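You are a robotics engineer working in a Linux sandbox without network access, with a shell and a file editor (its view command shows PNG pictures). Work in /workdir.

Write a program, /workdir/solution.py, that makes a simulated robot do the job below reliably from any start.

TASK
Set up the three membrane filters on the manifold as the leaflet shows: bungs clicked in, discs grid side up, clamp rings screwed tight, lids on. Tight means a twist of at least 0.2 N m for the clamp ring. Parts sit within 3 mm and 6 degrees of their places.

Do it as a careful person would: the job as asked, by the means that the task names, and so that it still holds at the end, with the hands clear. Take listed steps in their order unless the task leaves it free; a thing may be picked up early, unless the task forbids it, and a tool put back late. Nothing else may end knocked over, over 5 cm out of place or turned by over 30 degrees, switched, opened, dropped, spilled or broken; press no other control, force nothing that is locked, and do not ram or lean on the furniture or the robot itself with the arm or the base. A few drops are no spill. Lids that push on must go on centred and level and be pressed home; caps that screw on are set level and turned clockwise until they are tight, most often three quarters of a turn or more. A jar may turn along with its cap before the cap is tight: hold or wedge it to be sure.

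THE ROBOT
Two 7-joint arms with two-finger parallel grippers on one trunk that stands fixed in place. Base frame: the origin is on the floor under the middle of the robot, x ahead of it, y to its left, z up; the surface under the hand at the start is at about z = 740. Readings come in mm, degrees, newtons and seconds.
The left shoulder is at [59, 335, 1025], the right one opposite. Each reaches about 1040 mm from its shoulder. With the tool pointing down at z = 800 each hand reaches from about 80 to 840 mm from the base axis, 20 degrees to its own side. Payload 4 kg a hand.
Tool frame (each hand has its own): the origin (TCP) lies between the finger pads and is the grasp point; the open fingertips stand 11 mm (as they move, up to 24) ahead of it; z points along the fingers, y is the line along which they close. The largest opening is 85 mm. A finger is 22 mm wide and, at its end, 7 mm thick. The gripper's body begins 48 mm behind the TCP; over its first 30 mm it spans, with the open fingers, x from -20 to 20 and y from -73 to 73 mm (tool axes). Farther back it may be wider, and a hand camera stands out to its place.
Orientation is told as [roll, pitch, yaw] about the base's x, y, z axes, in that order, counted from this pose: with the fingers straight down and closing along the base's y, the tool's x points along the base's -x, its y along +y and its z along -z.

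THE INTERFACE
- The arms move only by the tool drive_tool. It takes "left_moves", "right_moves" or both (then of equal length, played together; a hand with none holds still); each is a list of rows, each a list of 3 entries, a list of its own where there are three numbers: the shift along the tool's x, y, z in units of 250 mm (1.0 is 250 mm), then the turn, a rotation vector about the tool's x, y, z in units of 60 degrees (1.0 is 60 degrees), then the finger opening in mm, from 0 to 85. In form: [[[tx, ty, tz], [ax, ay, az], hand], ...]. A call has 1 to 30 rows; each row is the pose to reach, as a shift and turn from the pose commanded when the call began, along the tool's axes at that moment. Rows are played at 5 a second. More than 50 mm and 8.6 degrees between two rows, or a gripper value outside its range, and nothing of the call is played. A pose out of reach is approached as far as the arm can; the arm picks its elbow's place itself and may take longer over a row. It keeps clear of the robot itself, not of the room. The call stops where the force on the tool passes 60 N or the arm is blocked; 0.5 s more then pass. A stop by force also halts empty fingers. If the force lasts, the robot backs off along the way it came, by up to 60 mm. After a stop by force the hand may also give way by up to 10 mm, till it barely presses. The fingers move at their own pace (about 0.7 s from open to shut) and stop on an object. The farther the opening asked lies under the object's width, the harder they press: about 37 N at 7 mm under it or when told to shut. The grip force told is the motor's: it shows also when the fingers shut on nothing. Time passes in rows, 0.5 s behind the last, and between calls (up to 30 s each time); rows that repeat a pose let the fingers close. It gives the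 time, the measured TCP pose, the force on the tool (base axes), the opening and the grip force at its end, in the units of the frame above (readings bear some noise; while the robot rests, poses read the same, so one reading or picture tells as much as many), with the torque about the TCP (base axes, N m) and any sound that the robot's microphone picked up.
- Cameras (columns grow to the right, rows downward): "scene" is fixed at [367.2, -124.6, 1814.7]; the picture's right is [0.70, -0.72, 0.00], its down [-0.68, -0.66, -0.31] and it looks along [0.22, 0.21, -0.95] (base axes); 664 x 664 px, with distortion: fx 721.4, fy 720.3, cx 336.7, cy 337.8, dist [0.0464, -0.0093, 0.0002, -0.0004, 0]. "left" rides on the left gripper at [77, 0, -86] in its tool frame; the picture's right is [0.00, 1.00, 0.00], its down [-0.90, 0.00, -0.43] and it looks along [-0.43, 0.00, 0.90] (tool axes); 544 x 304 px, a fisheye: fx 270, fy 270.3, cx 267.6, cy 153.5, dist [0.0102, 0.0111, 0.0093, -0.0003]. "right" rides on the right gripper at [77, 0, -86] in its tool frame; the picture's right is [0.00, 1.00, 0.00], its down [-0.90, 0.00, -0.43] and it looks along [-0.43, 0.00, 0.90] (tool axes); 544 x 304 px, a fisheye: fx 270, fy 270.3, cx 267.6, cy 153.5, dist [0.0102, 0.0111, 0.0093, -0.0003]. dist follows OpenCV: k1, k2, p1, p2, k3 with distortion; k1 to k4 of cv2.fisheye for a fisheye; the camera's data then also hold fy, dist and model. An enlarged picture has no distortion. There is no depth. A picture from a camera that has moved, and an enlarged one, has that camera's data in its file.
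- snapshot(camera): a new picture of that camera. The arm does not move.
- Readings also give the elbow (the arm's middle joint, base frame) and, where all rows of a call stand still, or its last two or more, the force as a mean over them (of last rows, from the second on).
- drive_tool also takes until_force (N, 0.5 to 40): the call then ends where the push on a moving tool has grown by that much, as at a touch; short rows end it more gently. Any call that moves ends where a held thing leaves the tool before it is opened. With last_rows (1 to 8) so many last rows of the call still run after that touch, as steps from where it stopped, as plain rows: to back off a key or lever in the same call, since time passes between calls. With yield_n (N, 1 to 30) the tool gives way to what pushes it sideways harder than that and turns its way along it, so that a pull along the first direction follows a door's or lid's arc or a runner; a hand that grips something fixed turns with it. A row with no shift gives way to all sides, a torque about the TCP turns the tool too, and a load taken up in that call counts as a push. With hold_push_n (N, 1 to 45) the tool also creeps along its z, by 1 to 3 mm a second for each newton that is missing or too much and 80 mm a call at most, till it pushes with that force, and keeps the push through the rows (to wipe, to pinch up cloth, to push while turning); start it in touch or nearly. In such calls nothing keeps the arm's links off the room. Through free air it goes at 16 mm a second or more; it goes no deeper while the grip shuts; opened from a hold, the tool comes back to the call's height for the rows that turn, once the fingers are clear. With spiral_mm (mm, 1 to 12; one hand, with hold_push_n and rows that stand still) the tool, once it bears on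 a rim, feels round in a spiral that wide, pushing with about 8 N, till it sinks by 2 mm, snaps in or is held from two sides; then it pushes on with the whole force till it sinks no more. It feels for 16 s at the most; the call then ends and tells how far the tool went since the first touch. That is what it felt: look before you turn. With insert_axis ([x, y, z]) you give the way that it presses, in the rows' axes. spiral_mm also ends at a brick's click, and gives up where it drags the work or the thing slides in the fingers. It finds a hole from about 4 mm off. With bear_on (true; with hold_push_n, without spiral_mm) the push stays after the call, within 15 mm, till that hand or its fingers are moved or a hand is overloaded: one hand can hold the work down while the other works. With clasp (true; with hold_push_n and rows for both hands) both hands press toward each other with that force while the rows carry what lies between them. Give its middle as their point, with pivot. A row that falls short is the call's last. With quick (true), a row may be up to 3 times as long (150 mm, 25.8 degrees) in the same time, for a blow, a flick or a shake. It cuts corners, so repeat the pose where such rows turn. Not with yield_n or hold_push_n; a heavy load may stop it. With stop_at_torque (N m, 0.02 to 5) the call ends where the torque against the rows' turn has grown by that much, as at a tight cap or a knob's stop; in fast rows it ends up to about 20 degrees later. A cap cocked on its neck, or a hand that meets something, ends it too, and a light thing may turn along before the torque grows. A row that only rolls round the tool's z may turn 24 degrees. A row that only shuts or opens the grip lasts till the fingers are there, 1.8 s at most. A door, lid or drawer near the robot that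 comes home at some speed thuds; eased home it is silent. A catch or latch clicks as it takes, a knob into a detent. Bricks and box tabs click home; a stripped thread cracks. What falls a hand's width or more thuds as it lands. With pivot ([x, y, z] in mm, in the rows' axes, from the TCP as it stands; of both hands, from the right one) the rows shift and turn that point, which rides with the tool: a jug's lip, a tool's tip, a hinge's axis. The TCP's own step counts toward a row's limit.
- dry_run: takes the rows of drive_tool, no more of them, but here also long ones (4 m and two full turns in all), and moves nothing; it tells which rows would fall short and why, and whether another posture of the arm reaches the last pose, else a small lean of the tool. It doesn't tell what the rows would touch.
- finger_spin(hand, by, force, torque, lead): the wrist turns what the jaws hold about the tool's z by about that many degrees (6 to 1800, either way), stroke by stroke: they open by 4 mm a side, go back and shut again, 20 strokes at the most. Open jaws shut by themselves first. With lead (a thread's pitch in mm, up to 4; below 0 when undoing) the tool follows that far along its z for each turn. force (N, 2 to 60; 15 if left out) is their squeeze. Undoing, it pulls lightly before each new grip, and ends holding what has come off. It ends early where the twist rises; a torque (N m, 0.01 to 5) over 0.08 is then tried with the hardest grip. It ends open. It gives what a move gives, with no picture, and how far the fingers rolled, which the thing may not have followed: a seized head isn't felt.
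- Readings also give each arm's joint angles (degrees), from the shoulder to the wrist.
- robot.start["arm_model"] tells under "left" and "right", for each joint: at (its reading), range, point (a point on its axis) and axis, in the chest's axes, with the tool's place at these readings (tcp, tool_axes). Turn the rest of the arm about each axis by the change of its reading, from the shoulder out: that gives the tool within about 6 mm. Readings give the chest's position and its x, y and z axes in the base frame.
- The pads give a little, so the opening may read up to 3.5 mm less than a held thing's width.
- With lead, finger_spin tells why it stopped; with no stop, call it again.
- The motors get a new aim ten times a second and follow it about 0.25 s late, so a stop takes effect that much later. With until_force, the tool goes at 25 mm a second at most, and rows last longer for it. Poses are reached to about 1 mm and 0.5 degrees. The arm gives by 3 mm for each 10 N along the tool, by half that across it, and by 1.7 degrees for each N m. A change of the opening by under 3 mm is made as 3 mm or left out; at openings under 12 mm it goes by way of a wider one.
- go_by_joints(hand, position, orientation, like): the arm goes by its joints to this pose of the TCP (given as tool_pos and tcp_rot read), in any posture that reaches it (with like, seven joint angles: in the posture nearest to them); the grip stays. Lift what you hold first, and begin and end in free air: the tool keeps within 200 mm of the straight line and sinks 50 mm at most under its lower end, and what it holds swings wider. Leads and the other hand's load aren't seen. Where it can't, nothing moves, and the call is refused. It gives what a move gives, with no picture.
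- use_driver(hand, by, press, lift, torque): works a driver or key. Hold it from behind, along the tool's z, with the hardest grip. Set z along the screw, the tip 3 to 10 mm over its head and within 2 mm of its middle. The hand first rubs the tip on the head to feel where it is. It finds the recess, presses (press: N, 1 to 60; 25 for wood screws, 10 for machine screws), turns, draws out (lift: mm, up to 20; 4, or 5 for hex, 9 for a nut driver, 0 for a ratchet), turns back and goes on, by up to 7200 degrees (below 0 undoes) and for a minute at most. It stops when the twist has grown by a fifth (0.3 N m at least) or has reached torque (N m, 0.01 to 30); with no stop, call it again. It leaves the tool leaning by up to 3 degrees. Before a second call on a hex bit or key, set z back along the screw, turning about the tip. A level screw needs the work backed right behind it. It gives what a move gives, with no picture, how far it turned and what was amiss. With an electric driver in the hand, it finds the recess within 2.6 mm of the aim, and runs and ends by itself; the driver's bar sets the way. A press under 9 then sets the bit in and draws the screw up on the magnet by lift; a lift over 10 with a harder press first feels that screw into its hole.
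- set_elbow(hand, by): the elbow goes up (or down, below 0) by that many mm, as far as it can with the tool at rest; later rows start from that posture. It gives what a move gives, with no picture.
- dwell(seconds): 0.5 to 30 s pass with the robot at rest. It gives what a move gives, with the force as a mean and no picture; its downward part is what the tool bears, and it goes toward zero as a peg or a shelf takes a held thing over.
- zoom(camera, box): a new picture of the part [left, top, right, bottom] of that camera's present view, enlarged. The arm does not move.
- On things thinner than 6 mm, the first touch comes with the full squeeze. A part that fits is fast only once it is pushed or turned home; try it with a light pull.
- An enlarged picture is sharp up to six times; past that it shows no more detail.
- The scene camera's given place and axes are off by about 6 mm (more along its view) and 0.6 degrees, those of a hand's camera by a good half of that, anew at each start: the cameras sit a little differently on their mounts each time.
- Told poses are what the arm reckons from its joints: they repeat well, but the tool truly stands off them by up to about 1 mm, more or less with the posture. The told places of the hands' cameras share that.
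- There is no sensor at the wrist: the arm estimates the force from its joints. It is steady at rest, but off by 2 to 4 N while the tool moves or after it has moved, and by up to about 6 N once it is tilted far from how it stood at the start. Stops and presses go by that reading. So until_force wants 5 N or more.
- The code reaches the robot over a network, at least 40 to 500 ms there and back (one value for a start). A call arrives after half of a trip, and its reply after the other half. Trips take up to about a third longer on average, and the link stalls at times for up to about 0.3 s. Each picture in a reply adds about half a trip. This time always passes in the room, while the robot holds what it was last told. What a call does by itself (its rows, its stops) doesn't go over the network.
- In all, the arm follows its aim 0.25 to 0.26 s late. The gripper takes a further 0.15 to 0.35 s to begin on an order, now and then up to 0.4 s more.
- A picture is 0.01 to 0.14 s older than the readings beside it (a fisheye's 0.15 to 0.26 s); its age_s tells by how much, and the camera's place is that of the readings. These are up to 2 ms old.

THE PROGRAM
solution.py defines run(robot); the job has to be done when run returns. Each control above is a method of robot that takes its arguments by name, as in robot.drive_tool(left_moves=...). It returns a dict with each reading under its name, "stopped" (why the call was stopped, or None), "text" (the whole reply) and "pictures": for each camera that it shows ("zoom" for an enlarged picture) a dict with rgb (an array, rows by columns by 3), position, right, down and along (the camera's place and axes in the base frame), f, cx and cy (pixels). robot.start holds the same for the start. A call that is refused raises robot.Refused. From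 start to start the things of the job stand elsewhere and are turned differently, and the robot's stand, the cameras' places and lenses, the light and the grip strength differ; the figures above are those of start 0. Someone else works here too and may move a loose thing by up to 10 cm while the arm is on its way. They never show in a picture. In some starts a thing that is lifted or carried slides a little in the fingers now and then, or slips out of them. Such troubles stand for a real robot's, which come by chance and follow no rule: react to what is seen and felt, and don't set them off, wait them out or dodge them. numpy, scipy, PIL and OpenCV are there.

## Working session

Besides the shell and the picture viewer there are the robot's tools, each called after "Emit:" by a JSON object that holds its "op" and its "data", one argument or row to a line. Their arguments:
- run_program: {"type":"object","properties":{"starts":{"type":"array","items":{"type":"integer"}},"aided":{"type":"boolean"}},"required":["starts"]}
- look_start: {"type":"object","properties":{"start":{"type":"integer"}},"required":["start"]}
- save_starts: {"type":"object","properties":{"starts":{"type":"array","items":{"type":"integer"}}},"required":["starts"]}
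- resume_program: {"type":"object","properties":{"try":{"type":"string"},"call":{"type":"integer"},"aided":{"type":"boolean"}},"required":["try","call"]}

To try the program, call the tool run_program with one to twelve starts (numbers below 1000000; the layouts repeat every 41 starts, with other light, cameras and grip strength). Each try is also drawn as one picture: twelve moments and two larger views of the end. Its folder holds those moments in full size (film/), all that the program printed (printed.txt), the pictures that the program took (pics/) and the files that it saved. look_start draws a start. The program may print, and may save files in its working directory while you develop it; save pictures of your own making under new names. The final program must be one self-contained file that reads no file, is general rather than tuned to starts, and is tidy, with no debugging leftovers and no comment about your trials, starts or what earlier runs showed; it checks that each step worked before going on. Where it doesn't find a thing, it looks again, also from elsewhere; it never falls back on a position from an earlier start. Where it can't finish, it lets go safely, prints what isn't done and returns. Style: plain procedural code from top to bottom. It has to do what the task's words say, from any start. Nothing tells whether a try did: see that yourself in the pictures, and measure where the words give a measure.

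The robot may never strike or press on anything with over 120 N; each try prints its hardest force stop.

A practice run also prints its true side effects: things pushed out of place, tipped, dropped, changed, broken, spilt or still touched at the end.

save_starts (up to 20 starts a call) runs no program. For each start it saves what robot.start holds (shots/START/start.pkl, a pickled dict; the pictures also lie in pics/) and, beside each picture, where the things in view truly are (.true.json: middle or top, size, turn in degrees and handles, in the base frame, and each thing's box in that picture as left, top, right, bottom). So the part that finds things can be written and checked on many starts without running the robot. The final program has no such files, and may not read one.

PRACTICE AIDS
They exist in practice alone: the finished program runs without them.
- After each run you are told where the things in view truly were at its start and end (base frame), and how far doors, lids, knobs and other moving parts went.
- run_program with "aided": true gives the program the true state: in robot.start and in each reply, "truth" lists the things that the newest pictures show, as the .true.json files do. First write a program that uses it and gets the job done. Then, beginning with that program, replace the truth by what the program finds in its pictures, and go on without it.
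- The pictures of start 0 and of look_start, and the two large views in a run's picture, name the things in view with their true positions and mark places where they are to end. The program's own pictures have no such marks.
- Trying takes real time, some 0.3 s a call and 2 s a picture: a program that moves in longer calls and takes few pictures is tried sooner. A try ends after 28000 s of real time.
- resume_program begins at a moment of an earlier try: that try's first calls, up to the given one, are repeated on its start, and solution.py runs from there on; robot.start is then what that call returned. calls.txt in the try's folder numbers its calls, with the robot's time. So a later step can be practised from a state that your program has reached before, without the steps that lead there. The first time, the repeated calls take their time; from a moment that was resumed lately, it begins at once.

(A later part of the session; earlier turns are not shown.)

```bash
cd /workdir && ls && wc -l src/*.py && cat src/a_base.py src/b_motion.py
```

```text
dat.py
exp.py
expbase.py
geo.py
lib.py
lib0.py
m1.png
m2.png
m3.png
mont.py
mounts.pkl
obs.pkl
pics
pk.pkl
runs
shots
solution.py
src
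start0
t1.py
t2.py
t3.py
t4.py
t5.py
t6.py
t7.py
t8.py
t9.py
truth.py
  216 src/a_base.py
  167 src/b_motion.py
  215 src/c_vision.py
  225 src/d_survey.py
  823 total
"""Sets up three membrane filters on a vacuum manifold.

The hand cameras survey the table and calibrate themselves on a clamp ring. Every part is a solid
of revolution, so one edge model serves to find it on the table, to measure how it sits in the
fingers and to check it on the manifold. Lengths are in mm, angles in degrees, forces in N.
"""
import cv2
import numpy as np
from scipy.optimize import least_squares
from scipy.spatial.transform import Rotation

HANDS = ("left", "right")
AHEAD, LEFT, UP = np.eye(3)
FINGERS_DOWN = np.diag([-1.0, 1.0, -1.0])
TABLE = 740.0
REST = {"left": (330, 300, 1110), "right": (340, -430, 1120)}

# The parts in the leaflet's order, and the height of each one's underside once it is in place.
ORDER = ("socket", "bung", "holder", "disc", "funnel", "ring", "lid")
SEAT = dict(zip(ORDER, TABLE + np.array([48, 54, 56, 110, 114, 110, 171])))
SOCKET_PITCH = 95.0

# Each part as tubes (inner radius, outer radius, from height, to height) and rims (radius, height).
TUBES = {
    "socket": [(14.15, 17.45, 4, 18.8), (15.4, 17.45, 18.8, 20)],
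    "bung": [(4.75, 13.8, 0.7, 14.6), (4.75, 17.5, 14.6, 24.8), (6.2, 17.5, 24.8, 26)],
    "holder": [(0, 4.5, 0, 24), (0, 20, 24, 45), (0, 24.95, 45, 54), (19.45, 24.95, 54, 57), (20.4, 24.95, 57, 58)],
    "disc": [(0, 18.95, 1, 5.3), (0, 18.2, 5.3, 6)],
    "funnel": [(19.65, 24.45, 0.5, 5), (19.65, 21.95, 5, 64)],
    "ring": [(25.4, 29.5, 1, 18), (22.6, 29.5, 18, 20)],
    "lid": [(0, 18.5, 0, 7), (0, 23, 7, 10), (0, 22, 10, 11), (0, 7, 11, 25.5), (0, 5.5, 25.5, 27)],
}
RIMS = {
    "socket": [(17.45, 20), (15.4, 20), (14.15, 18.8)],
    "bung": [(17.5, 26), (6.2, 26), (4.75, 24.8), (17.5, 14.6), (13.8, 0.7), (4.75, 0.7)],
    "holder": [(24.95, 58), (20.4, 58), (19.45, 57), (24.95, 45), (20, 24), (4.5, 0)],
    "disc": [(18.2, 6), (18.95, 5.3), (18.95, 1)],
    "funnel": [(21.95, 64), (19.65, 64), (24.45, 0.5)],
    "ring": [(29.5, 20), (22.6, 20), (29.5, 1), (25.4, 1)],
    "lid": [(23, 10), (22, 11), (23, 7), (5.5, 27), (7, 25.5), (18.5, 0)],
}
HEIGHT = {kind: tubes[-1][3] for kind, tubes in TUBES.items()}
RADIUS = {kind: max(tube[1] for tube in tubes) for kind, tubes in TUBES.items()}

# How far above level a part's axis points in the ways it can lie when it is not upright.
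FALLEN = {"bung": (-90, 0, 15), "holder": (13,), "disc": (), "funnel": (-90, -2), "ring": (-90, 0), "lid": (-90, -46)}

# Grips from a part's top and from its underside: width, opening to ask, height of the fingertips.
GRIP = {
    "bung": ((34, 30, 16.5), (27, 23, 11)),
    "holder": ((49.6, 46, 43), (39.6, 36, 37)),
    "disc": ((38, 35.5, 1.2), (38, 35.5, 4.5)),
    "funnel": ((43.5, 39.5, 40), (48.5, 45, 10)),
    "ring": ((58.4, 54, 10.5), (58.4, 54, 9)),
    "lid": ((14, 12, 12.5), (37, 34, 6)),
}

now = {}      # the newest readings
arms = {}     # each arm's joint model and rest posture
asked = {}    # the finger opening last asked of each hand
held = {}     # for a hand that carries a part: the part, in the tool's frame
lens = {}     # each hand camera as told, in the tool's frame
mount = {}    # each hand camera's error: shift and turn in its own axes
world = {}    # loose parts, stacks on the manifold, boxes to keep clear of, calibrated hands


# ---------------------------------------------------------------- geometry and kinematics

def unit(v):
    return v / (np.linalg.norm(v, axis=-1, keepdims=True) + 1e-12)


def angle(a, b):
    return float(np.degrees(np.arccos(np.clip(a @ b, -1, 1))))


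def apart(a, b):
    """Distance as seen from above."""
    return float(np.hypot(a[0] - b[0], a[1] - b[1]))


def turn(axis, degrees):
    return Rotation.from_rotvec(np.multiply.outer(np.radians(degrees), axis)).as_matrix()


def towards(a, b):
    """The smallest turn that takes direction a to direction b."""
    return turn(unit(np.cross(a, b)), angle(a, b))


def frame(axis):
    """Axes whose z is this axis and whose y is level."""
    side = LEFT if abs(axis[2]) > 0.99 else np.cross(UP, axis)
    front = unit(np.cross(side, axis))
    return np.column_stack([front, np.cross(axis, front), axis])


def attitude(yaw, lean):
    """Tool axes with the fingers down, leaning about the line along which they close."""
    return turn(UP, yaw) @ FINGERS_DOWN @ turn(LEFT, lean)


def grid(xs, ys, zs=(0,)):
    return np.stack(np.meshgrid(xs, ys, zs, indexing="ij"), -1).reshape(-1, 3).astype(float)


def make_part(kind, base, axis=UP):
    """A part by the middle of its underside and the direction to its top."""
    return {"kind": kind, "base": np.array(base, float), "axis": np.array(axis, float)}


def moved(part, place, spin):
    return make_part(part["kind"], place + spin @ part["base"], spin @ part["axis"])


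def relative(part, place, spin):
    return make_part(part["kind"], (part["base"] - place) @ spin, part["axis"] @ spin)


def middle(part):
    return part["base"] + part["axis"] * HEIGHT[part["kind"]] / 2


def skin(part):
    """Points on the part's outer edges."""
    a = np.radians(np.arange(0, 360, 45))
    rings = [np.c_[r * np.cos(a), r * np.sin(a), 0 * a + z] for _, r, *ends in TUBES[part["kind"]] for z in ends]
    return part["base"] + np.vstack(rings) @ frame(part["axis"]).T


def pose(hand):
    spin = Rotation.from_euler("xyz", now[hand + "_tcp_rot"], degrees=True)
    return np.array(now[hand + "_tool_pos"], float), spin.as_matrix() @ FINGERS_DOWN


def joints(hand):
    return np.array(now[hand + "_joint angles"], float)


def other(hand):
    return HANDS[1 - HANDS.index(hand)]


def forward(hand, q):
    """Tool places, tool axes, joint points and joint axes for rows of joint angles."""
    arm = arms[hand]
    spin, shift = np.tile(np.eye(3), (len(q), 1, 1)), np.zeros((len(q), 3))
    points, axes = [], []
    for point, axis, change in zip(arm["point"], arm["axis"], (q - arm["at"]).T):
        points.append(spin @ point + shift)
        axes.append(spin @ axis)
        spin = spin @ turn(axis, change)
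        shift = points[-1] - spin @ point
    return spin @ arm["tcp"] + shift, spin @ arm["axes"], np.stack(points, 1), np.stack(axes, 1)


def inverse(hand, places, spins, near=None):
    """Elbow-up joint angles for tool poses, and the degrees left to the nearest limit."""
    arm = arms[hand]
    shoulder, elbow, wrist = arm["point"][[1, 3, 5]]
    upper, fore = np.linalg.norm(elbow - shoulder), np.linalg.norm(wrist - elbow)
    goal = places - np.linalg.norm(arm["tcp"] - wrist) * spins[..., 2]
    span = goal - [*arm["point"][0, :2], shoulder[2]]
    reach = np.clip(np.linalg.norm(span, axis=1), 200, upper + fore - 2)
    q = np.zeros((len(goal), 7))
    q[:, 0] = np.arctan2(span[:, 1], span[:, 0]) * arm["axis"][0, 2]
    q[:, 1] = np.arccos(unit(span)[:, 2]) - np.arccos((reach**2 + upper**2 - fore**2) / (2 * upper * reach))
    q[:, 3] = np.arccos((reach**2 - upper**2 - fore**2) / (2 * upper * fore))
    q = np.degrees(q)
    if near is not None:
        q[:, 2] = near[..., 2]
    for _ in range(7):
        _, _, points, axes = forward(hand, q)
        lever = np.cross(axes[:, [0, 1, 3]], points[:, [5]] - points[:, [0, 1, 3]])
        step = np.linalg.solve(lever @ lever.transpose(0, 2, 1) + 4 * np.eye(3),
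                               lever @ (goal - points[:, 5])[:, :, None])
        q[:, [0, 1, 3]] += np.clip(np.degrees(step[:, :, 0]), -25, 25)
    _, straight, points, axes = forward(hand, q)
    basis = np.stack([np.cross(axes[:, 5], axes[:, 4]), axes[:, 5], axes[:, 4]], 2)
    m = basis.transpose(0, 2, 1) @ spins @ straight.transpose(0, 2, 1) @ basis
    q[:, 4] = np.degrees(np.arctan2(m[:, 1, 2], m[:, 0, 2]))
    q[:, 5] = np.degrees(np.arccos(np.clip(m[:, 2, 2], -1, 1)))
    q[:, 6] = np.degrees(np.arctan2(m[:, 2, 1], -m[:, 2, 0]))
    mirror = (q * [1, 1, 1, 1, 1, -1, 1] + [180, 180, 180, 180, 360, 180, 360]) % 360 - 180
    if near is None:
        swap = np.abs(q[:, 4]) > 100
    else:
        swap = np.abs(mirror - near)[:, 4:6].sum(1) < np.abs(q - near)[:, 4:6].sum(1)
    q = np.where(swap[:, None], mirror, q)
    slack = np.minimum(q - arm["range"][:, 0], arm["range"][:, 1] - q).min(1)
    slack = np.minimum(slack, np.minimum(q[:, 3] - 18, np.abs(q[:, 5]) - 8))
    slack[np.linalg.norm(goal - points[:, 5], axis=1) > 1] = -99
    return q, slack


def read_robot(start):
    now.update(start)
    world.update(parts=[], stacks=[], boxes=[], calibrated=[])
    held.clear()
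    origin, chest = np.array(start["chest position"]), np.array(start["chest axes"])
    for hand in HANDS:
        model, picture = start["arm_model"][hand], start["pictures"][hand]
        arms[hand] = {
            "at": np.array(model["at"]),
            "range": np.array(model["range"]),
            "point": origin + np.array(model["point"]) @ chest,
            "axis": unit(np.array(model["axis"]) @ chest),
            "tcp": origin + np.array(model["tcp"]) @ chest,
            "axes": Rotation.from_matrix((np.array(model["tool_axes"]) @ chest).T).as_matrix(),
        }
        arms[hand]["rest"] = inverse(hand, np.array([REST[hand]]), attitude(180, 0))[0][0]
        place, spin = pose(hand)
        lens[hand] = {**picture, "position": (picture["position"] - place) @ spin}
        lens[hand].update({name: picture[name] @ spin for name in ("right", "down", "along")})
        mount[hand] = np.zeros(6)
        asked[hand] = 85.0


# ---------------------------------------------------------------- clearance and motion

def fingertip(opening):
    """How far the fingertips stand ahead of the TCP."""
    return np.sqrt(57.15**2 - (opening / 2 - 5.5)**2) - 32.6


def hull(opening):
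    """The gripper with its camera as balls (x, y, z, radius) in the tool's frame."""
    gap, tip = opening / 2, fingertip(opening)
    balls = [(0, 0, -88, 30), (0, 0, -115, 38), (0, 0, -150, 44), (0, 0, -190, 44), (0, 0, -230, 44),
             (0, 0, -270, 46), (83, 0, -94, 22), (83, 0, -110, 22), (55, 0, -120, 16), (58, 0, -155, 20),
             (-39, 0, -95, 19), (-39, 0, -112, 19)]
    finger = ((3.5, 3.5, 3.5), (4.5, 12, 4), (6, 22, 5), (9, 33, 6), (17, 43, 7), (24, 51, 7))
    for s in (-1, 1):
        balls += [(55, 30 * s, -155, 21), (0, 28 * s, -85, 22), (0, 60 * s, -84, 10),
                  (0, s * (gap / 2 + 42), tip / 2 - 68, 9)]
        for x in (-1, 1):
            balls += [(7.5 * x, s * (gap + y), tip - z, r) for y, z, r in finger]
            balls += [(13 * x, s * (gap + 7.5), tip - 44.5, 6.5), (13 * x, s * (gap / 2 + 10), tip / 2 - 61, 6.5)]
    return np.array(balls, float)


def bulk(hand, q, opening, load=None):
    """Centres and radii of balls that cover the arm and its load, for rows of joint angles."""
    places, spins, points, _ = forward(hand, q)
    balls = hull(opening)
    if load:
        balls = np.vstack([balls, np.insert(skin(load), 3, 2.0, axis=1)])
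    share = np.linspace(0, 1, 6)[:, None]
    centres = [places[:, None] + balls[:, :3] @ spins.transpose(0, 2, 1),
               points[:, [5]] * (1 - share) + points[:, [3]] * share,
               points[:, [3]] * (1 - share[1:3]) + points[:, [1]] * share[1:3]]
    return np.concatenate(centres, 1), np.r_[balls[:, 3], 56, 46, 46, 46, 50, 64, 52, 50]


def posts(skip):
    """Upright cylinders (place, radius, top) round all that stands about, except at skip."""
    found = [(arms[hand]["point"][0], 55, arms[hand]["point"][1, 2] + 60) for hand in HANDS]
    for part in world["parts"]:
        points = skin(part)
        radius = np.linalg.norm((points - middle(part))[:, :2], axis=1).max()
        found.append((middle(part), radius, points[:, 2].max()))
    for stack in world["stacks"]:
        found += [(stack["place"], RADIUS[kind], SEAT[kind] + HEIGHT[kind]) for kind in stack["has"]]
    return [post for post in found if skip is None or apart(post[0], skip) > 15]


def room_gap(hand, q, opening, load=None, skip=None, floor=TABLE - 10):
    centres, radii = bulk(hand, q, opening, load)
    gap = centres[..., 2] - floor
    for place, radius, top in posts(skip):
        side, over = np.linalg.norm(centres[..., :2] - place[:2], axis=2) - radius, centres[..., 2] - top
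        gap = np.minimum(gap, np.where((side > 0) & (over > 0), np.hypot(side, over), np.maximum(side, over)))
    for centre, axes, half in world["boxes"]:
        out = np.abs((centres - centre) @ axes) - half
        gap = np.minimum(gap, np.linalg.norm(np.maximum(out, 0), axis=2) + np.minimum(out.max(2), 0))
    return (gap - radii).min(1)


def arm_gap(hand, q, opening, their_q, their_opening):
    """Distance to the other arm, which has one posture for all rows or one for each."""
    mine, radii = bulk(hand, q, opening)
    theirs, sizes = bulk(other(hand), np.atleast_2d(their_q), their_opening)
    square = (mine**2).sum(2)[:, :, None] + (theirs**2).sum(2)[:, None] - 2 * mine @ theirs.transpose(0, 2, 1)
    return (np.sqrt(np.abs(square)) - radii[:, None] - sizes).min((1, 2))


def crowding(gap):
    return np.where(gap > -6, np.maximum(16 - gap, 0)**2 / 16 + 5 * np.maximum(3 - gap, 0), np.inf)


def rate(hand, stations, spins, opening, load=None, skip=None):
    """Postures at the first station, and a cost, for candidates that each pass all stations in one attitude."""
    first, cost = inverse(hand, stations[0], spins)[0], np.zeros(len(spins))
    for places in stations:
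        q, slack = inverse(hand, places, spins, first)
        fine = np.isfinite(cost) & (slack > 3) & (np.abs(q - first).max(1) < 50)
        cost[~fine] = np.inf
        if fine.any():
            gap = np.minimum(room_gap(hand, q[fine], opening, load, skip),
                             arm_gap(hand, q[fine], opening, arms[other(hand)]["rest"], 85) - 25)
            cost[fine] = np.maximum(cost[fine], crowding(gap) + np.maximum(22 - slack[fine], 0) / 4)
    return first, cost + np.abs(first[:, 6]) / 120 + np.abs(first[:, 4]) / 60


def follow(robot, hand, poses, **options):
    """Plays tool poses as rows; gives the reason if the call was stopped."""
    here, facing = pose(hand)
    rows = [[((place - here) @ facing / 250).tolist(),
             (Rotation.from_matrix(facing.T @ spin).as_rotvec(degrees=True) / 60).tolist(), float(asked[hand])]
            for place, spin in poses]
    now.update(robot.drive_tool(**{hand + "_moves": rows}, **options))
    return now["stopped"]


def glide(robot, hand, place=None, spin=None, step=40.0, **options):
    """Moves in a straight line."""
    here, facing = pose(hand)
    shift = np.zeros(3) if place is None else place - here
    swing = np.zeros(3) if spin is None else Rotation.from_matrix(spin @ facing.T).as_rotvec(degrees=True)
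    count = int(min(max(np.linalg.norm(shift) / step, np.linalg.norm(swing) / 8), 28)) + 1
    shares = np.arange(1, count + 1) / count
    return follow(robot, hand, [(here + s * shift, turn(swing, s) @ facing) for s in shares], **options)


def settle(robot, hand, place, spin, within=0.5):
    """Corrects the tool's place until the readings agree with it."""
    for attempt in range(5):
        if glide(robot, hand, place, spin if attempt < 2 else None, step=25):
            return False
        if np.linalg.norm(pose(hand)[0] - place) < within:
            break
    return np.linalg.norm(pose(hand)[0] - place) < 3


def set_fingers(robot, hand, opening):
    if opening != asked[hand]:
        asked[hand] = opening
        glide(robot, hand)


def swing_to(robot, hand, q):
    places, spins, _, _ = forward(hand, q[None])
    angles = Rotation.from_matrix(spins[0] @ FINGERS_DOWN).as_euler("xyz", degrees=True)
    now.update(robot.go_by_joints(hand=hand, position=places[0].tolist(), orientation=angles.tolist(),
                                  like=q.tolist()))
    return now["stopped"]


def path_is_clear(hand, first, last):
    """Whether the way by the joints stays above the loose parts and clear of everything else."""
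    path = np.linspace(first, last, 30)
    gap = np.minimum(room_gap(hand, path, asked[hand], held.get(hand), floor=TABLE + 60),
                     arm_gap(hand, path, asked[hand], joints(other(hand)), asked[other(hand)]) - 20)
    places = forward(hand, path)[0]
    near_ends = [gap[i] + np.linalg.norm(places - places[i], axis=1) / 6 - 2.5 for i in (0, -1)]
    return (gap >= np.minimum(22, np.minimum(*near_ends))).all()


def travel(robot, hand, q):
    """Takes the arm to a posture, as low as is safe, if need be by way of its rest posture."""
    lifts = np.array([0, 35, 70, 110, 160, 230])
    stops = []
    for posture in (joints(hand), q):
        places, spins, _, _ = forward(hand, posture[None])
        raised, slack = inverse(hand, places + lifts[:, None] * UP, spins[0], posture)
        stops.append([(0, posture)] + [(lifts[i], raised[i]) for i in range(1, len(lifts)) if slack[i] > 0])
    routes = [(up + down + 1000 * len(via), up, [first, *via, last], down)
              for up, first in stops[0] for down, last in stops[1] for via in ([], [arms[hand]["rest"]])]
    for _, up, postures, down in sorted(routes, key=lambda route: route[0]):
        if all(path_is_clear(hand, a, b) for a, b in zip(postures, postures[1:])):
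            try:
                if up and glide(robot, hand, pose(hand)[0] + up * UP):
                    return False
                if any(swing_to(robot, hand, posture) for posture in postures[1:]):
                    return False
            except robot.Refused:
                return False
            return not (down and glide(robot, hand, pose(hand)[0] - down * UP))
    return False


def park(robot, hand):
    return np.abs(joints(hand) - arms[hand]["rest"]).max() < 5 or travel(robot, hand, arms[hand]["rest"])
```

```bash
cd /workdir && cat src/c_vision.py src/d_survey.py
```

```text
# ---------------------------------------------------------------- cameras and edge models

def camera(view):
    """The camera's place and axes, corrected for the error of its mount."""
    told = Rotation.from_matrix(np.array([view["right"], view["down"], view["along"]]).T).as_matrix()
    error = mount[view["hand"]]
    return view["position"] + told @ error[:3], told @ turn(error[3:], 1)


def project(view, points):
    eye, axes = camera(view)
    c = (points - eye) @ axes
    if view.get("model") == "fisheye":
        off = np.hypot(c[..., 0], c[..., 1]) + 1e-9
        theta = np.arctan2(off, c[..., 2])
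        scale = theta * np.polyval([*view["dist"][::-1], 1], theta**2) / off
    else:
        scale = 1 / np.maximum(c[..., 2], 1)
    return c[..., :2] * scale[..., None] * [view["f"], view.get("fy", view["f"])] + [view["cx"], view["cy"]]


def finger_blocks(opening):
    """Boxes in the tool's frame that hide things from the hand's camera."""
    gap, tip = opening / 2, fingertip(opening)
    blocks = [((-11.5, gap + 1, tip - 40), (11.5, gap + 11, tip + 0.5)), ((-20, gap, -70), (20, gap + 32, tip - 36))]
    return blocks + [((a[0], -b[1], a[2]), (b[0], -a[1], b[2])) for a, b in blocks]


def look(robot, hand, part=None, margin=0.0):
    """A picture from the hand's camera: all of it, or enlarged round a part."""
    place, spin = pose(hand)
    extras = {"hand": hand, "tool": (place, spin), "blocks": finger_blocks(now[hand + "_opening"])}
    if part:
        view = {**lens[hand], **extras, "position": place + spin @ lens[hand]["position"]}
        view.update({name: spin @ lens[hand][name] for name in ("right", "down", "along")})
        pixels = project(view, skin(part))
        half = np.ptp(pixels, axis=0).max() / 2 + margin * view["f"] / np.linalg.norm(middle(part) - view["position"])
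        size = np.array(view["rgb"].shape[1::-1])
        half = min(half, size[1] / 2)
        centre = np.clip((pixels.min(0) + pixels.max(0)) / 2, half, size - half)
        box = [int(edge) for edge in (*(centre - half), *(centre + half))]
        return {**robot.zoom(camera=hand, box=box)["pictures"]["zoom"], **extras}
    return {**robot.snapshot(camera=hand)["pictures"][hand], **extras}


def in_sight(view, points, margin=0.0):
    pixels, border = project(view, points), 4 + 2.5 * margin
    seen = ((pixels > border) & (pixels < np.array(view["rgb"].shape[1::-1]) - 1 - border)).all(1)
    place, spin = view["tool"]
    start = (points - place) @ spin
    way = (camera(view)[0] - place) @ spin - start + 1e-6
    for low, high in view["blocks"]:
        a, b = (np.subtract(low, margin) - start) / way, (np.add(high, margin) - start) / way
        seen &= np.maximum(np.minimum(a, b).max(1), 0) > np.minimum(np.maximum(a, b).min(1), 1)
    return seen


def outline(part, eye, spacing):
    """Points and tangents of those edges of the part that it doesn't hide from the eye itself."""
    kind, axis = part["kind"], part["axis"]
    side = unit(np.cross(axis, eye - part["base"] + 1e-3))
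    axes = np.array([np.cross(side, axis), side, axis])
    eye = axes @ (eye - part["base"])
    points, tangents = [], []
    for radius, z in RIMS[kind]:
        a = np.linspace(0, 2 * np.pi, int(2 * np.pi * radius / spacing) + 1, endpoint=False)
        points.append(np.c_[radius * np.cos(a), radius * np.sin(a), 0 * a + z])
        tangents.append(np.c_[-np.sin(a), np.cos(a), 0 * a])
    for _, radius, low, high in TUBES[kind]:
        if eye[0] > 2 * radius:
            a, pitch = np.arccos(radius / eye[0]), spacing * np.linalg.norm(eye) / eye[0]
            for z in np.arange(low + pitch / 2, high - 1, pitch):
                points.append([(radius * np.cos(a), s * radius * np.sin(a), z) for s in (-1, 1)])
                tangents.append([UP, UP])
    points, tangents = np.vstack(points), np.vstack(tangents)
    way = eye - points + 1e-6
    nearest = -(points[:, :2] * way[:, :2]).sum(1) / (way[:, :2]**2).sum(1)
    seen = np.ones(len(points), bool)
    for inner, outer, low, high in TUBES[kind]:
        ends = np.clip(np.sort((np.array([low + 0.1, high - 0.1]) - points[:, 2:]) / way[:, 2:], 1), 0, 1)
        along = np.c_[ends, np.clip(nearest, ends[:, 0], ends[:, 1])]
        off = np.linalg.norm(points[:, None, :2] + along[..., None] * way[:, None, :2], axis=2)
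        seen &= (ends[:, 0] == ends[:, 1]) | (off.min(1) > outer - 0.15) | (off.max(1) < inner + 0.15)
    return part["base"] + points[seen] @ axes, tangents[seen] @ axes


def trace(view, part, spacing, unhidden=True):
    """The outline's points, their pixels and their normals in the picture."""
    points, tangents = outline(part, camera(view)[0], spacing)
    if unhidden:
        seen = in_sight(view, points)
        points, tangents = points[seen], tangents[seen]
    pixels = project(view, points)
    return points, pixels, unit(project(view, points + 0.1 * tangents) - pixels)[:, ::-1] * [1, -1]


def sample(image, pixels):
    pixels = pixels.astype(np.float32)
    return cv2.remap(image, pixels[..., 0], pixels[..., 1], cv2.INTER_LINEAR)


def edge_field(view, blur):
    """The direction of each pixel's edge as a doubled angle, near unit length on clear edges."""
    if ("field", blur) not in view:
        image = cv2.GaussianBlur(np.log(view["rgb"].astype(np.float32) + 20), (0, 0), blur)
        gx, gy = cv2.Sobel(image, -1, 1, 0), cv2.Sobel(image, -1, 0, 1)
        xx, yy, xy = (gx * gx).sum(2), (gy * gy).sum(2), (gx * gy).sum(2)
        total = xx + yy + 3 * np.median(xx + yy) + (0.25 / blur)**2
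        view["field", blur] = np.dstack([(xx - yy) / total, 2 * xy / total])
    return view["field", blur]


def match(view, part, shifts, blur, spacing, unhidden=True):
    """How well the outline lies on the picture's edges (1 at best) for each small shift of the part."""
    points, pixels, normals = trace(view, part, spacing, unhidden)
    if len(points) < 12:
        return np.zeros(len(shifts))
    slides = project(view, points.mean(0) + shifts) - project(view, points.mean(0))
    field = sample(edge_field(view, blur), pixels + slides[:, None])
    doubled = np.c_[normals[:, 0]**2 - normals[:, 1]**2, 2 * normals[:, 0] * normals[:, 1]]
    return field.reshape(len(shifts), -1) @ doubled.ravel() / len(points)


def edge_offsets(view, pixels, normals, reach):
    """Pixels from each point to the likeliest edge along its normal, and how clear that edge is."""
    if "smooth" not in view:
        view["smooth"] = cv2.GaussianBlur(view["rgb"].astype(np.float32), (0, 0), 0.9)
    steps = np.arange(-reach - 2, reach + 2.1, 0.5)
    line = pixels[:, None] + steps[:, None] * normals[:, None]
    beside = (normals[:, ::-1] * [1, -1])[:, None]
    colour = sum(sample(view["smooth"], line + k * beside) for k in (-1.5, 0, 1.5)) / 3
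    slope = np.linalg.norm(colour[:, 4:] - colour[:, :-4], axis=2) / (np.sqrt(colour[:, 2:-2].mean(2)) + 2)
    steps, inner = steps[3:-3], slope[:, 1:-1]
    merit = ((inner >= slope[:, :-2]) & (inner > slope[:, 2:])) * np.sqrt(inner) * np.exp(-(steps / reach)**2)
    best, rows = merit.argmax(1), np.arange(len(pixels))
    a, b, c = (slope[rows, best + k] for k in range(3))
    offsets = steps[best] + np.clip(0.25 * (a - c) / (a - 2 * b + c - 1e-6), -0.5, 0.5)
    return offsets, (merit.max(1) > 0) * b**2 / (b**2 + 0.5)


def fit(view, part, tilt):
    """Pulls the outline onto the edges, tilting by about tilt at most; gives the part and the share that fits."""
    kind, axis = part["kind"], part["axis"]
    across = frame(axis).T[:2]
    prior = np.diag([1 / 25] * 3 + [np.radians(tilt)**-2] * 2)
    top, total, share = part["base"] + axis * HEIGHT[kind], np.zeros(5), 0.0
    for reach in (5, 4, 3, 3, 2.5, 2.5):
        points, pixels, normals = trace(view, make_part(kind, top - axis * HEIGHT[kind], axis), 1.2)
        if len(points) < 30:
            return part, 0.0
        misses, clear = edge_offsets(view, pixels, normals, reach)
        moves = [*np.eye(3), *(np.cross(a, points - top) for a in across)]
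        rows = np.stack([((project(view, points + m / 1e3) - pixels) * normals).sum(1) * 1e3 for m in moves], 1)
        step = np.zeros(5)
        for width in reach / np.array([1.5, 2, 3, 3]):
            weighted = rows.T * clear / (1 + ((misses - rows @ step) / width)**2)**2 / 8
            step = np.linalg.solve(weighted @ rows + prior, weighted @ misses - prior @ total)
        total, top = total + step, top + step[:3]
        axis = Rotation.from_rotvec(step[3:] @ across).apply(axis)
        share = float(np.mean(clear * (np.abs(misses - rows @ step) < 1.2)))
    return make_part(kind, top - axis * HEIGHT[kind], axis), share


def locate(view, part, span, tilt, hinges=()):
    """Finds the part within span of where it should be, tilted by up to tilt about any of the hinges."""
    kind, centre = part["kind"], middle(part)
    axes = [part["axis"]] + [turn(hinge, a) @ part["axis"] for hinge in hinges
                             for a in np.arange(-tilt, tilt + 1, 6) if a]
    guesses = [make_part(kind, centre - axis * HEIGHT[kind] / 2, axis) for axis in axes]
    across = frame(unit(centre - camera(view)[0])).T
    for reach, step, deep, blur in ((span, 1.0, 4, 3.0), (1.6, 0.32, 1.5, 1.3)):
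        line = np.arange(-reach, reach + 0.01, step)
        shifts, depths = grid(line, line) @ across, np.arange(-(reach // deep), reach // deep + 1) * deep
        tried = []
        for guess in guesses:
            for depth in depths:
                placed = moved(guess, depth * across[2], np.eye(3))
                scores = match(view, placed, shifts, blur, 2.5)
                tried.append((scores.max(), moved(placed, shifts[scores.argmax()], np.eye(3))))
        guesses = [guess for _, guess in sorted(tried, key=lambda entry: -entry[0])[:4]]
    found, share = max((fit(view, guess, tilt) for guess in guesses), key=lambda entry: entry[1])
    return {**found, "share": share} if share > 0.33 else None


def has_its_colour(views, part):
    """Whether the part's patch in the pictures has its kind's colour, or is as light or dark as it should be."""
    tones = []
    for view in views:
        pixels = trace(view, part, 4, False)[1]
        inside, around = np.zeros((2, *view["rgb"].shape[:2]), np.uint8)
        for mask, scale, value in ((inside, 0.92, 1), (around, 1.6, 1), (around, 1.2, 0)):
            corners = np.round(pixels.mean(0) + (pixels - pixels.mean(0)) * scale).astype(np.int32)
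            cv2.fillConvexPoly(mask, cv2.convexHull(corners), value)
        own, ground = view["rgb"][inside > 0] + 1.0, view["rgb"][around > 0] + 1.0
        if min(len(own), len(ground)) > 20:
            tint = np.clip(3 * np.median(ground / ground.sum(1, keepdims=True), 0), 0.88, 1.12)
            r, g, b = (own / tint / (own / tint).sum(1, keepdims=True)).T
            tones.append([np.mean((r - g > 0.15) & (g - b < 0.1)), np.mean(b - r > 0.15),
                          np.mean((r - b > 0.1) & (g - b > 0.06)), np.median(own) / np.median(ground)])
    if not tones:
        return False
    red, blue, amber, light = np.median(tones, 0)
    plain = max(red, blue, amber) < 0.3
    return {"bung": red > 0.45, "ring": blue > 0.3, "funnel": amber > 0.25, "lid": plain and light < 0.8,
            "holder": plain and light > 0.95, "disc": plain and light > 0.95}[part["kind"]]


def shows_grid(view, disc):
    """Whether the face of the disc that is turned to the camera has lines on it."""
    line = np.arange(-11, 11, 0.2)
    face = middle(disc) + (grid(line, line) + 3 * UP * np.sign(disc["axis"][2])) @ frame(disc["axis"]).T
    light = sample(view["rgb"].astype(np.float32).mean(2), project(view, face).reshape(len(line), -1, 2))
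    return np.mean(light < 0.85 * cv2.dilate(cv2.blur(light, (3, 3)), np.ones((9, 9)))) > 0.1


# ---------------------------------------------------------------- survey of the table

XS, YS = np.arange(190.0, 930, 3), np.arange(-350.0, 640, 3)


def good_sight(view, points, margin=5):
    return in_sight(view, points, margin) & (unit(camera(view)[0] - points)[:, 2] > 0.66)


def score_map(views, model):
    """How well the model matches with its middle over each point of the table."""
    total, count = np.zeros((2, len(XS), len(YS)))
    shifts = grid(XS, YS) - middle(model) * [1, 1, 0]
    for view in views:
        seen = good_sight(view, middle(model) + shifts).reshape(total.shape)
        scores = np.zeros(total.shape, np.float32)
        for i in range(0, len(XS), 24):
            for j in range(0, len(YS), 24):
                tile = np.s_[i:i + 24, j:j + 24]
                here = shifts.reshape(*total.shape, 3)[tile][seen[tile]]
                if len(here):
                    placed = moved(model, here.mean(0), np.eye(3))
                    scores[tile][seen[tile]] = match(view, placed, here - here.mean(0), 1.0, 5, False)
        total += 0.7 * seen * cv2.dilate(scores, np.ones((3, 3))) + 0.3 * scores
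        count += seen
    return total / (count + 0.3)


def resting(kind, rise, heading=0.0, floor=TABLE):
    """A part at rest with its axis this far above level."""
    axis = turn(UP, heading) @ turn(LEFT, -rise) @ AHEAD
    return make_part(kind, UP * (floor - skin(make_part(kind, np.zeros(3), axis))[:, 2].min()), axis)


def candidates(views, model):
    """Parts like the model, each with its score as a share of what such a part usually scores."""
    usual = {"bung": 0.76, "holder": 0.56, "disc": 0.78, "funnel": 0.55, "ring": 0.8, "lid": 0.72}[model["kind"]]
    scores = score_map(views, model) / usual
    tops = np.argwhere((scores == cv2.dilate(scores, np.ones((9, 9)))) & (scores > 0.6))
    found = []
    for i, j in sorted(tops, key=lambda at: -scores[tuple(at)])[:40]:
        part = moved(model, np.array([XS[i], YS[j], 0]) - middle(model) * [1, 1, 0], np.eye(3))
        if has_its_colour([view for view in views if good_sight(view, middle(part)[None])[0]], part):
            found.append({**part, "score": scores[i, j]})
    return found


def missing(kind, parts):
    return sum(kind not in stack["has"] for stack in world["stacks"]) - sum(p["kind"] == kind for p in parts)


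def choose_parts(found):
    """The best candidates that don't overlap, as many of each kind as are still needed."""
    parts = []
    for part in sorted(found, key=lambda p: -p["score"] - 0.3 * (p["kind"] in ("bung", "funnel", "ring"))):
        taken = [(middle(p), 0.8 * (RADIUS[p["kind"]] + RADIUS[part["kind"]])) for p in parts]
        taken += [(stack["place"], 28) for stack in world["stacks"]]
        if missing(part["kind"], parts) > 0 and all(apart(middle(part), at) > room for at, room in taken):
            parts.append(part)
    return parts


def find_parts(views):
    """Looks for the parts as they usually stand, and then in the ways that doubtful ones may have fallen."""
    kinds = [kind for kind in ORDER[1:] if missing(kind, [])]
    models = [resting(kind, 90, floor=TABLE + {"holder": 2, "disc": 14}.get(kind, 0)) for kind in kinds]
    models += [resting("holder", -90)] * ("holder" in kinds)
    found = [part for model in models for part in candidates(views, model)]
    for kind in kinds:
        if missing(kind, [p for p in choose_parts(found) if p["score"] > 0.8]):
            models = [resting(kind, 90)] * (kind == "disc")
            models += [resting(kind, rise, heading) for rise in FALLEN[kind]
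                       for heading in (range(0, 360, 20) if rise > -90 else (0,))]
            found += [part for model in models for part in candidates(views, model)]
    world["parts"] = choose_parts(found)


def find_manifold(views):
    """Three sockets in a row; gives the manifold's middle and axes, or None."""
    scores = score_map(views, make_part("socket", SEAT["socket"] * UP)).astype(np.float32)
    best = (0.3, None)
    for yaw in np.arange(-45, 45, 1.0):
        dx, dy, _ = turn(UP, yaw) @ LEFT * SOCKET_PITCH / 3
        trio = np.array([cv2.warpAffine(scores, np.float32([[1, 0, s * dy], [0, 1, s * dx]]), scores.shape[::-1])
                         for s in (-1, 0, 1)])
        merit = (trio.min(0) + trio.mean(0)) / 2
        i, j = np.unravel_index(merit.argmax(), merit.shape)
        if merit[i, j] > best[0]:
            best = (merit[i, j], (np.array([XS[i], YS[j], 0]), turn(UP, yaw)))
    return best[1]


def step_map(views, spots, across):
    """How much lighter it gets across each of a grid of points on the table."""
    steps = []
    for view in views:
        light = cv2.GaussianBlur(np.log(view["rgb"].astype(np.float32).mean(2) + 20), (0, 0), 0.8)
        step = sample(light, project(view, spots + 2.5 * across)) - sample(light, project(view, spots - 2.5 * across))
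        seen = good_sight(view, spots.reshape(-1, 3), 2).reshape(step.shape)
        steps.append((np.tanh(step / 0.25) * seen, seen))
    total, count = np.sum(steps, 0)
    return total / np.maximum(count, 1)


def find_room(views, centre, axes):
    """Boxes round the manifold, the wall on the left, the leaflet and whatever stands to the right of the parts."""
    places = np.array([middle(part) for part in world["parts"]] + [centre])
    front, leftmost, rightmost = places[:, 0].min(), places[:, 1].max(), places[:, 1].min()
    boxes = [(centre + (TABLE + 25) * UP, axes, (16, 170, 25))]
    boxes += [(centre + s * 135 * axes[:, 1] + (TABLE + 22) * UP, axes, (46, 9, 22)) for s in (-1, 1)]

    xs, ys = np.arange(front, front + 420, 6), np.arange(leftmost + 15, leftmost + 300, 1.5)
    steps = np.abs(step_map(views, grid(xs, ys, [TABLE]).reshape(len(xs), -1, 3), LEFT).mean(0))
    wall = ys[steps.argmax()] if steps.max() > 0.15 else leftmost + 30
    boxes.append((np.array([500, wall + 200, 1000]), np.eye(3), (2000, 200, 2000)))

    xs, ys, best = np.arange(40, 240, 2), np.arange(-360, 360, 6), (-1, None, None)
    for yaw in np.arange(-9, 9.1, 1.5):
        spots = (grid(xs, ys, [TABLE]) @ turn(UP, yaw).T + centre).reshape(len(xs), -1, 3)
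        steps = cv2.blur(step_map(views, spots, AHEAD), (70, 1), borderType=cv2.BORDER_CONSTANT)
        at = np.unravel_index(steps.argmax(), steps.shape)
        best = max(best, (steps[at], spots[at], turn(UP, yaw) @ turn(LEFT, 28)), key=lambda entry: entry[0])
    _, foot, slope = best
    boxes.append((foot + slope @ [100, 0, 150], slope, (100, 215, 200)))
    boxes.append((np.array([foot[0] + 400, 0, 1000]), np.eye(3), (200, 2000, 2000)))
    edge = min(rightmost - 45, foot[1] - 260)
    boxes.append((np.array([front + 450, edge - 400, TABLE]), np.eye(3), (500, 400, 80)))
    boxes.append((np.array([foot[0], edge - 430, TABLE]) + slope @ [90, 0, 150], slope, (100, 400, 200)))
    world["boxes"] = boxes


def photograph_table(robot, attempt):
    """Pictures of the whole table from the left hand, taken from other places at each attempt."""
    dx, dy, dz = ((0, 0, 0), (-35, -90, 15), (25, -45, 50))[attempt % 3]
    views, ys = [], [320, 110, -100]
    park(robot, "right")
    set_fingers(robot, "left", 85)
    for x, lean in ((400, 0), (450, 22), (600, 32)):
        for y in ys:
            q, slack = inverse("left", np.array([[x + dx, y + dy, TABLE + 300 + dz]]), attitude(180, lean))
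            if slack[0] > 0 and travel(robot, "left", q[0]):
                views.append(look(robot, "left"))
        ys.reverse()
    return views


def survey(robot):
    """Finds the loose parts anew."""
    world["surveys"] += 1
    find_parts(photograph_table(robot, world["surveys"]))


def calibrate(robot, hand):
    """Finds the error of the hand camera's mount from near and far views of one part."""
    if hand in world["calibrated"]:
        return True
    handy = np.array(REST[hand]) * [1.3, 0.25, 1]
    marks = [part for part in world["parts"] if part["axis"][2] > 0.99 and part["kind"] in ("ring", "bung", "lid")]
    marks.sort(key=lambda part: apart(part["base"], handy) + 150 * (part["kind"] != "ring"))
    park(robot, other(hand))
    set_fingers(robot, hand, 85)
    for mark in marks[:4]:
        sightings = []
        for yaw, lean, aside, distance in ((180, 25, 0, 390), (180, 28, 0, 165), (115, 5, 45, 170), (115, 10, -110, 350),
                                           (180, 0, 0, 160), (245, 5, -45, 170), (245, 10, 110, 350)):
            changes = grid((0, -20, 20), (0, 12, 24), (0, 40))
            spins = attitude(yaw + changes[:, 0], lean + changes[:, 1])
            sight = lens[hand]["position"] + aside * lens[hand]["right"] - 0.1 * distance * lens[hand]["down"]
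            sight = sight + (distance + changes[:, 2:]) * lens[hand]["along"]
            q, cost = rate(hand, [middle(mark) - (spins @ sight[:, :, None])[..., 0]], spins, 85)
            cost += np.abs(changes).sum(1) / 20
            if cost.min() < 9 and travel(robot, hand, q[cost.argmin()]):
                glide(robot, hand)
                view = look(robot, hand, mark, 18)
                seen = locate(view, mark, 16, 1)
                if not seen:
                    break
                eye, axes = camera(view)
                sightings.append((view, (seen["base"] + HEIGHT[seen["kind"]] * seen["axis"] - eye) @ axes))
        if len(sightings) >= 5 and solve_mount(hand, mark, sightings):
            world["calibrated"].append(hand)
            return True
    return False


def solve_mount(hand, mark, sightings):
    """Fits the mount's error to where the top of the mark was seen; gives whether all sightings agree."""
    def misses(unknown):
        mount[hand], found = unknown[:6], []
        for view, seen in sightings:
            eye, axes = camera(view)
            miss = (np.array([*unknown[6:], TABLE + HEIGHT[mark["kind"]]]) - eye) @ axes - seen
            trust = (150 / np.linalg.norm(seen))**2 * 0.6
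            found.append((miss - (1 - trust) * (miss @ unit(seen)) * unit(seen)) / 0.3)
        return np.r_[np.ravel(found), unknown[:6] / [2.5, 2.5, 5, 0.3, 0.3, 0.3]]

    result = least_squares(misses, np.r_[np.zeros(6), mark["base"][:2]], loss="soft_l1")
    agree = np.abs(misses(result.x)[:-6]).max() < 6
    mount[hand] = result.x[:6] * agree
    return agree


def first_survey(robot):
    """Finds the manifold, the parts and the surroundings, and calibrates the left camera."""
    for hand in HANDS:
        glide(robot, hand, (pose(hand)[0] + np.array(REST[hand])) / 2)
    for attempt in range(3):
        world["surveys"] = attempt
        views = photograph_table(robot, attempt)
        for _ in range(2):
            manifold = find_manifold(views)
            if not manifold:
                break
            centre, axes = manifold
            world["stacks"] = [{"place": centre + s * SOCKET_PITCH * axes[:, 1], "has": ["socket"], "tight": False}
                               for s in (1, 0, -1)]
            find_parts(views)
            find_room(views, centre, axes)
            if "left" in world["calibrated"]:
                return True
            if not calibrate(robot, "left"):
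                break
    return False
```

```bash
cd /workdir && cat lib.py dat.py truth.py; ls runs | tail -30
```

```text
import glob
for f in sorted(glob.glob('/workdir/src/[a-z]_*.py')): exec(compile(open(f).read(),f,'exec'))
from dat import *
mount.update(left=np.zeros(6),right=np.zeros(6))
def mkview(pic,tool,op=85,hand='left'):
    v=dict(pic); v.update(hand=hand,tool=tool,blocks=finger_blocks(op)); return v
def draw(v,kind,base,axis,col=(0,255,0),im=None):
    im=v['rgb'].copy() if im is None else im
    p,px,n=trace(v,kind,base,axis,1.5)
    for q in px[in_sight(v,p)]: cv2.circle(im,tuple(int(round(a*8)) for a in q),6,col,-1,cv2.LINE_AA,3)
    return im
SURV=[(400,320,0),(400,110,0),(400,-100,0),(450,-100,22),(450,110,22),(450,320,22),(600,320,30),(600,110,30),(600,-100,30)]
def sviews(d,hand='left',z=0): return [mkview(p[z],(np.array([x,y,1040.]),attitude(180,l)),hand=hand) for p,(x,y,l) in zip(d['survey'],SURV)]
VAR=[('socket',UP,788),('bung',UP,740),('holder',UP,742),('holder',-UP,798),('disc',UP,755),('funnel',UP,740),('ring',UP,740),('lid',UP,740)]
def truthof(d,k,ax):
    if k=='socket':
        m=[t for t in d['truth'] if 'manifold' in t['name']][0]; a=np.radians(m['yaw']); return [np.array(m['centre'][:2])+i*95*np.array([np.cos(a),np.sin(a)]) for i in (-1,0,1)]
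    return [np.array(t['centre'][:2]) for t in d['truth'] if t['name'].endswith(k) and (t['tilt']>90)==(ax[2]<0)]
import pickle, glob, numpy as np, cv2
SS=[0,4,5,7,10,14,19,23,26,31,33,37]
def D(s): return pickle.load(open(glob.glob(f'/workdir/runs/01[78]_start{s}/**/data.pkl',recursive=True)[0],'rb'))
def save(n,im): cv2.imwrite(n,np.ascontiguousarray(im[:,:,::-1]))
def tile(ims,c):
    h=max(i.shape[0] for i in ims); w=max(i.shape[1] for i in ims); r=(len(ims)+c-1)//c; W=np.zeros((h*r,w*c,3),np.uint8)
    for k,i in enumerate(ims): W[k//c*h:k//c*h+i.shape[0],k%c*w:k%c*w+i.shape[1]]=i
    return W
import json, pickle, numpy as np
def things(s):
    out=[]
    for c in ('scene','left','right'):
        for t in json.load(open(f'/workdir/shots/{s}/pics/000_{c}.true.json'))['things']:
            if not any(o['name']==t['name'] and o['centre']==t['centre'] for o in out): out.append(t)
    return out
def start(s): return pickle.load(open(f'/workdir/shots/{s}/start.pkl','rb'))
003_start0
004_start10
005_start10
006_start10
007_start10
008_start10
009_start10
010_start10
011_start10
012_start10
013_start10
014_start10
015_start10
017_start0
017_start10
017_start14
017_start19
017_start23
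017_start26
017_start31
017_start33
017_start37
017_start4
017_start5
017_start7
```

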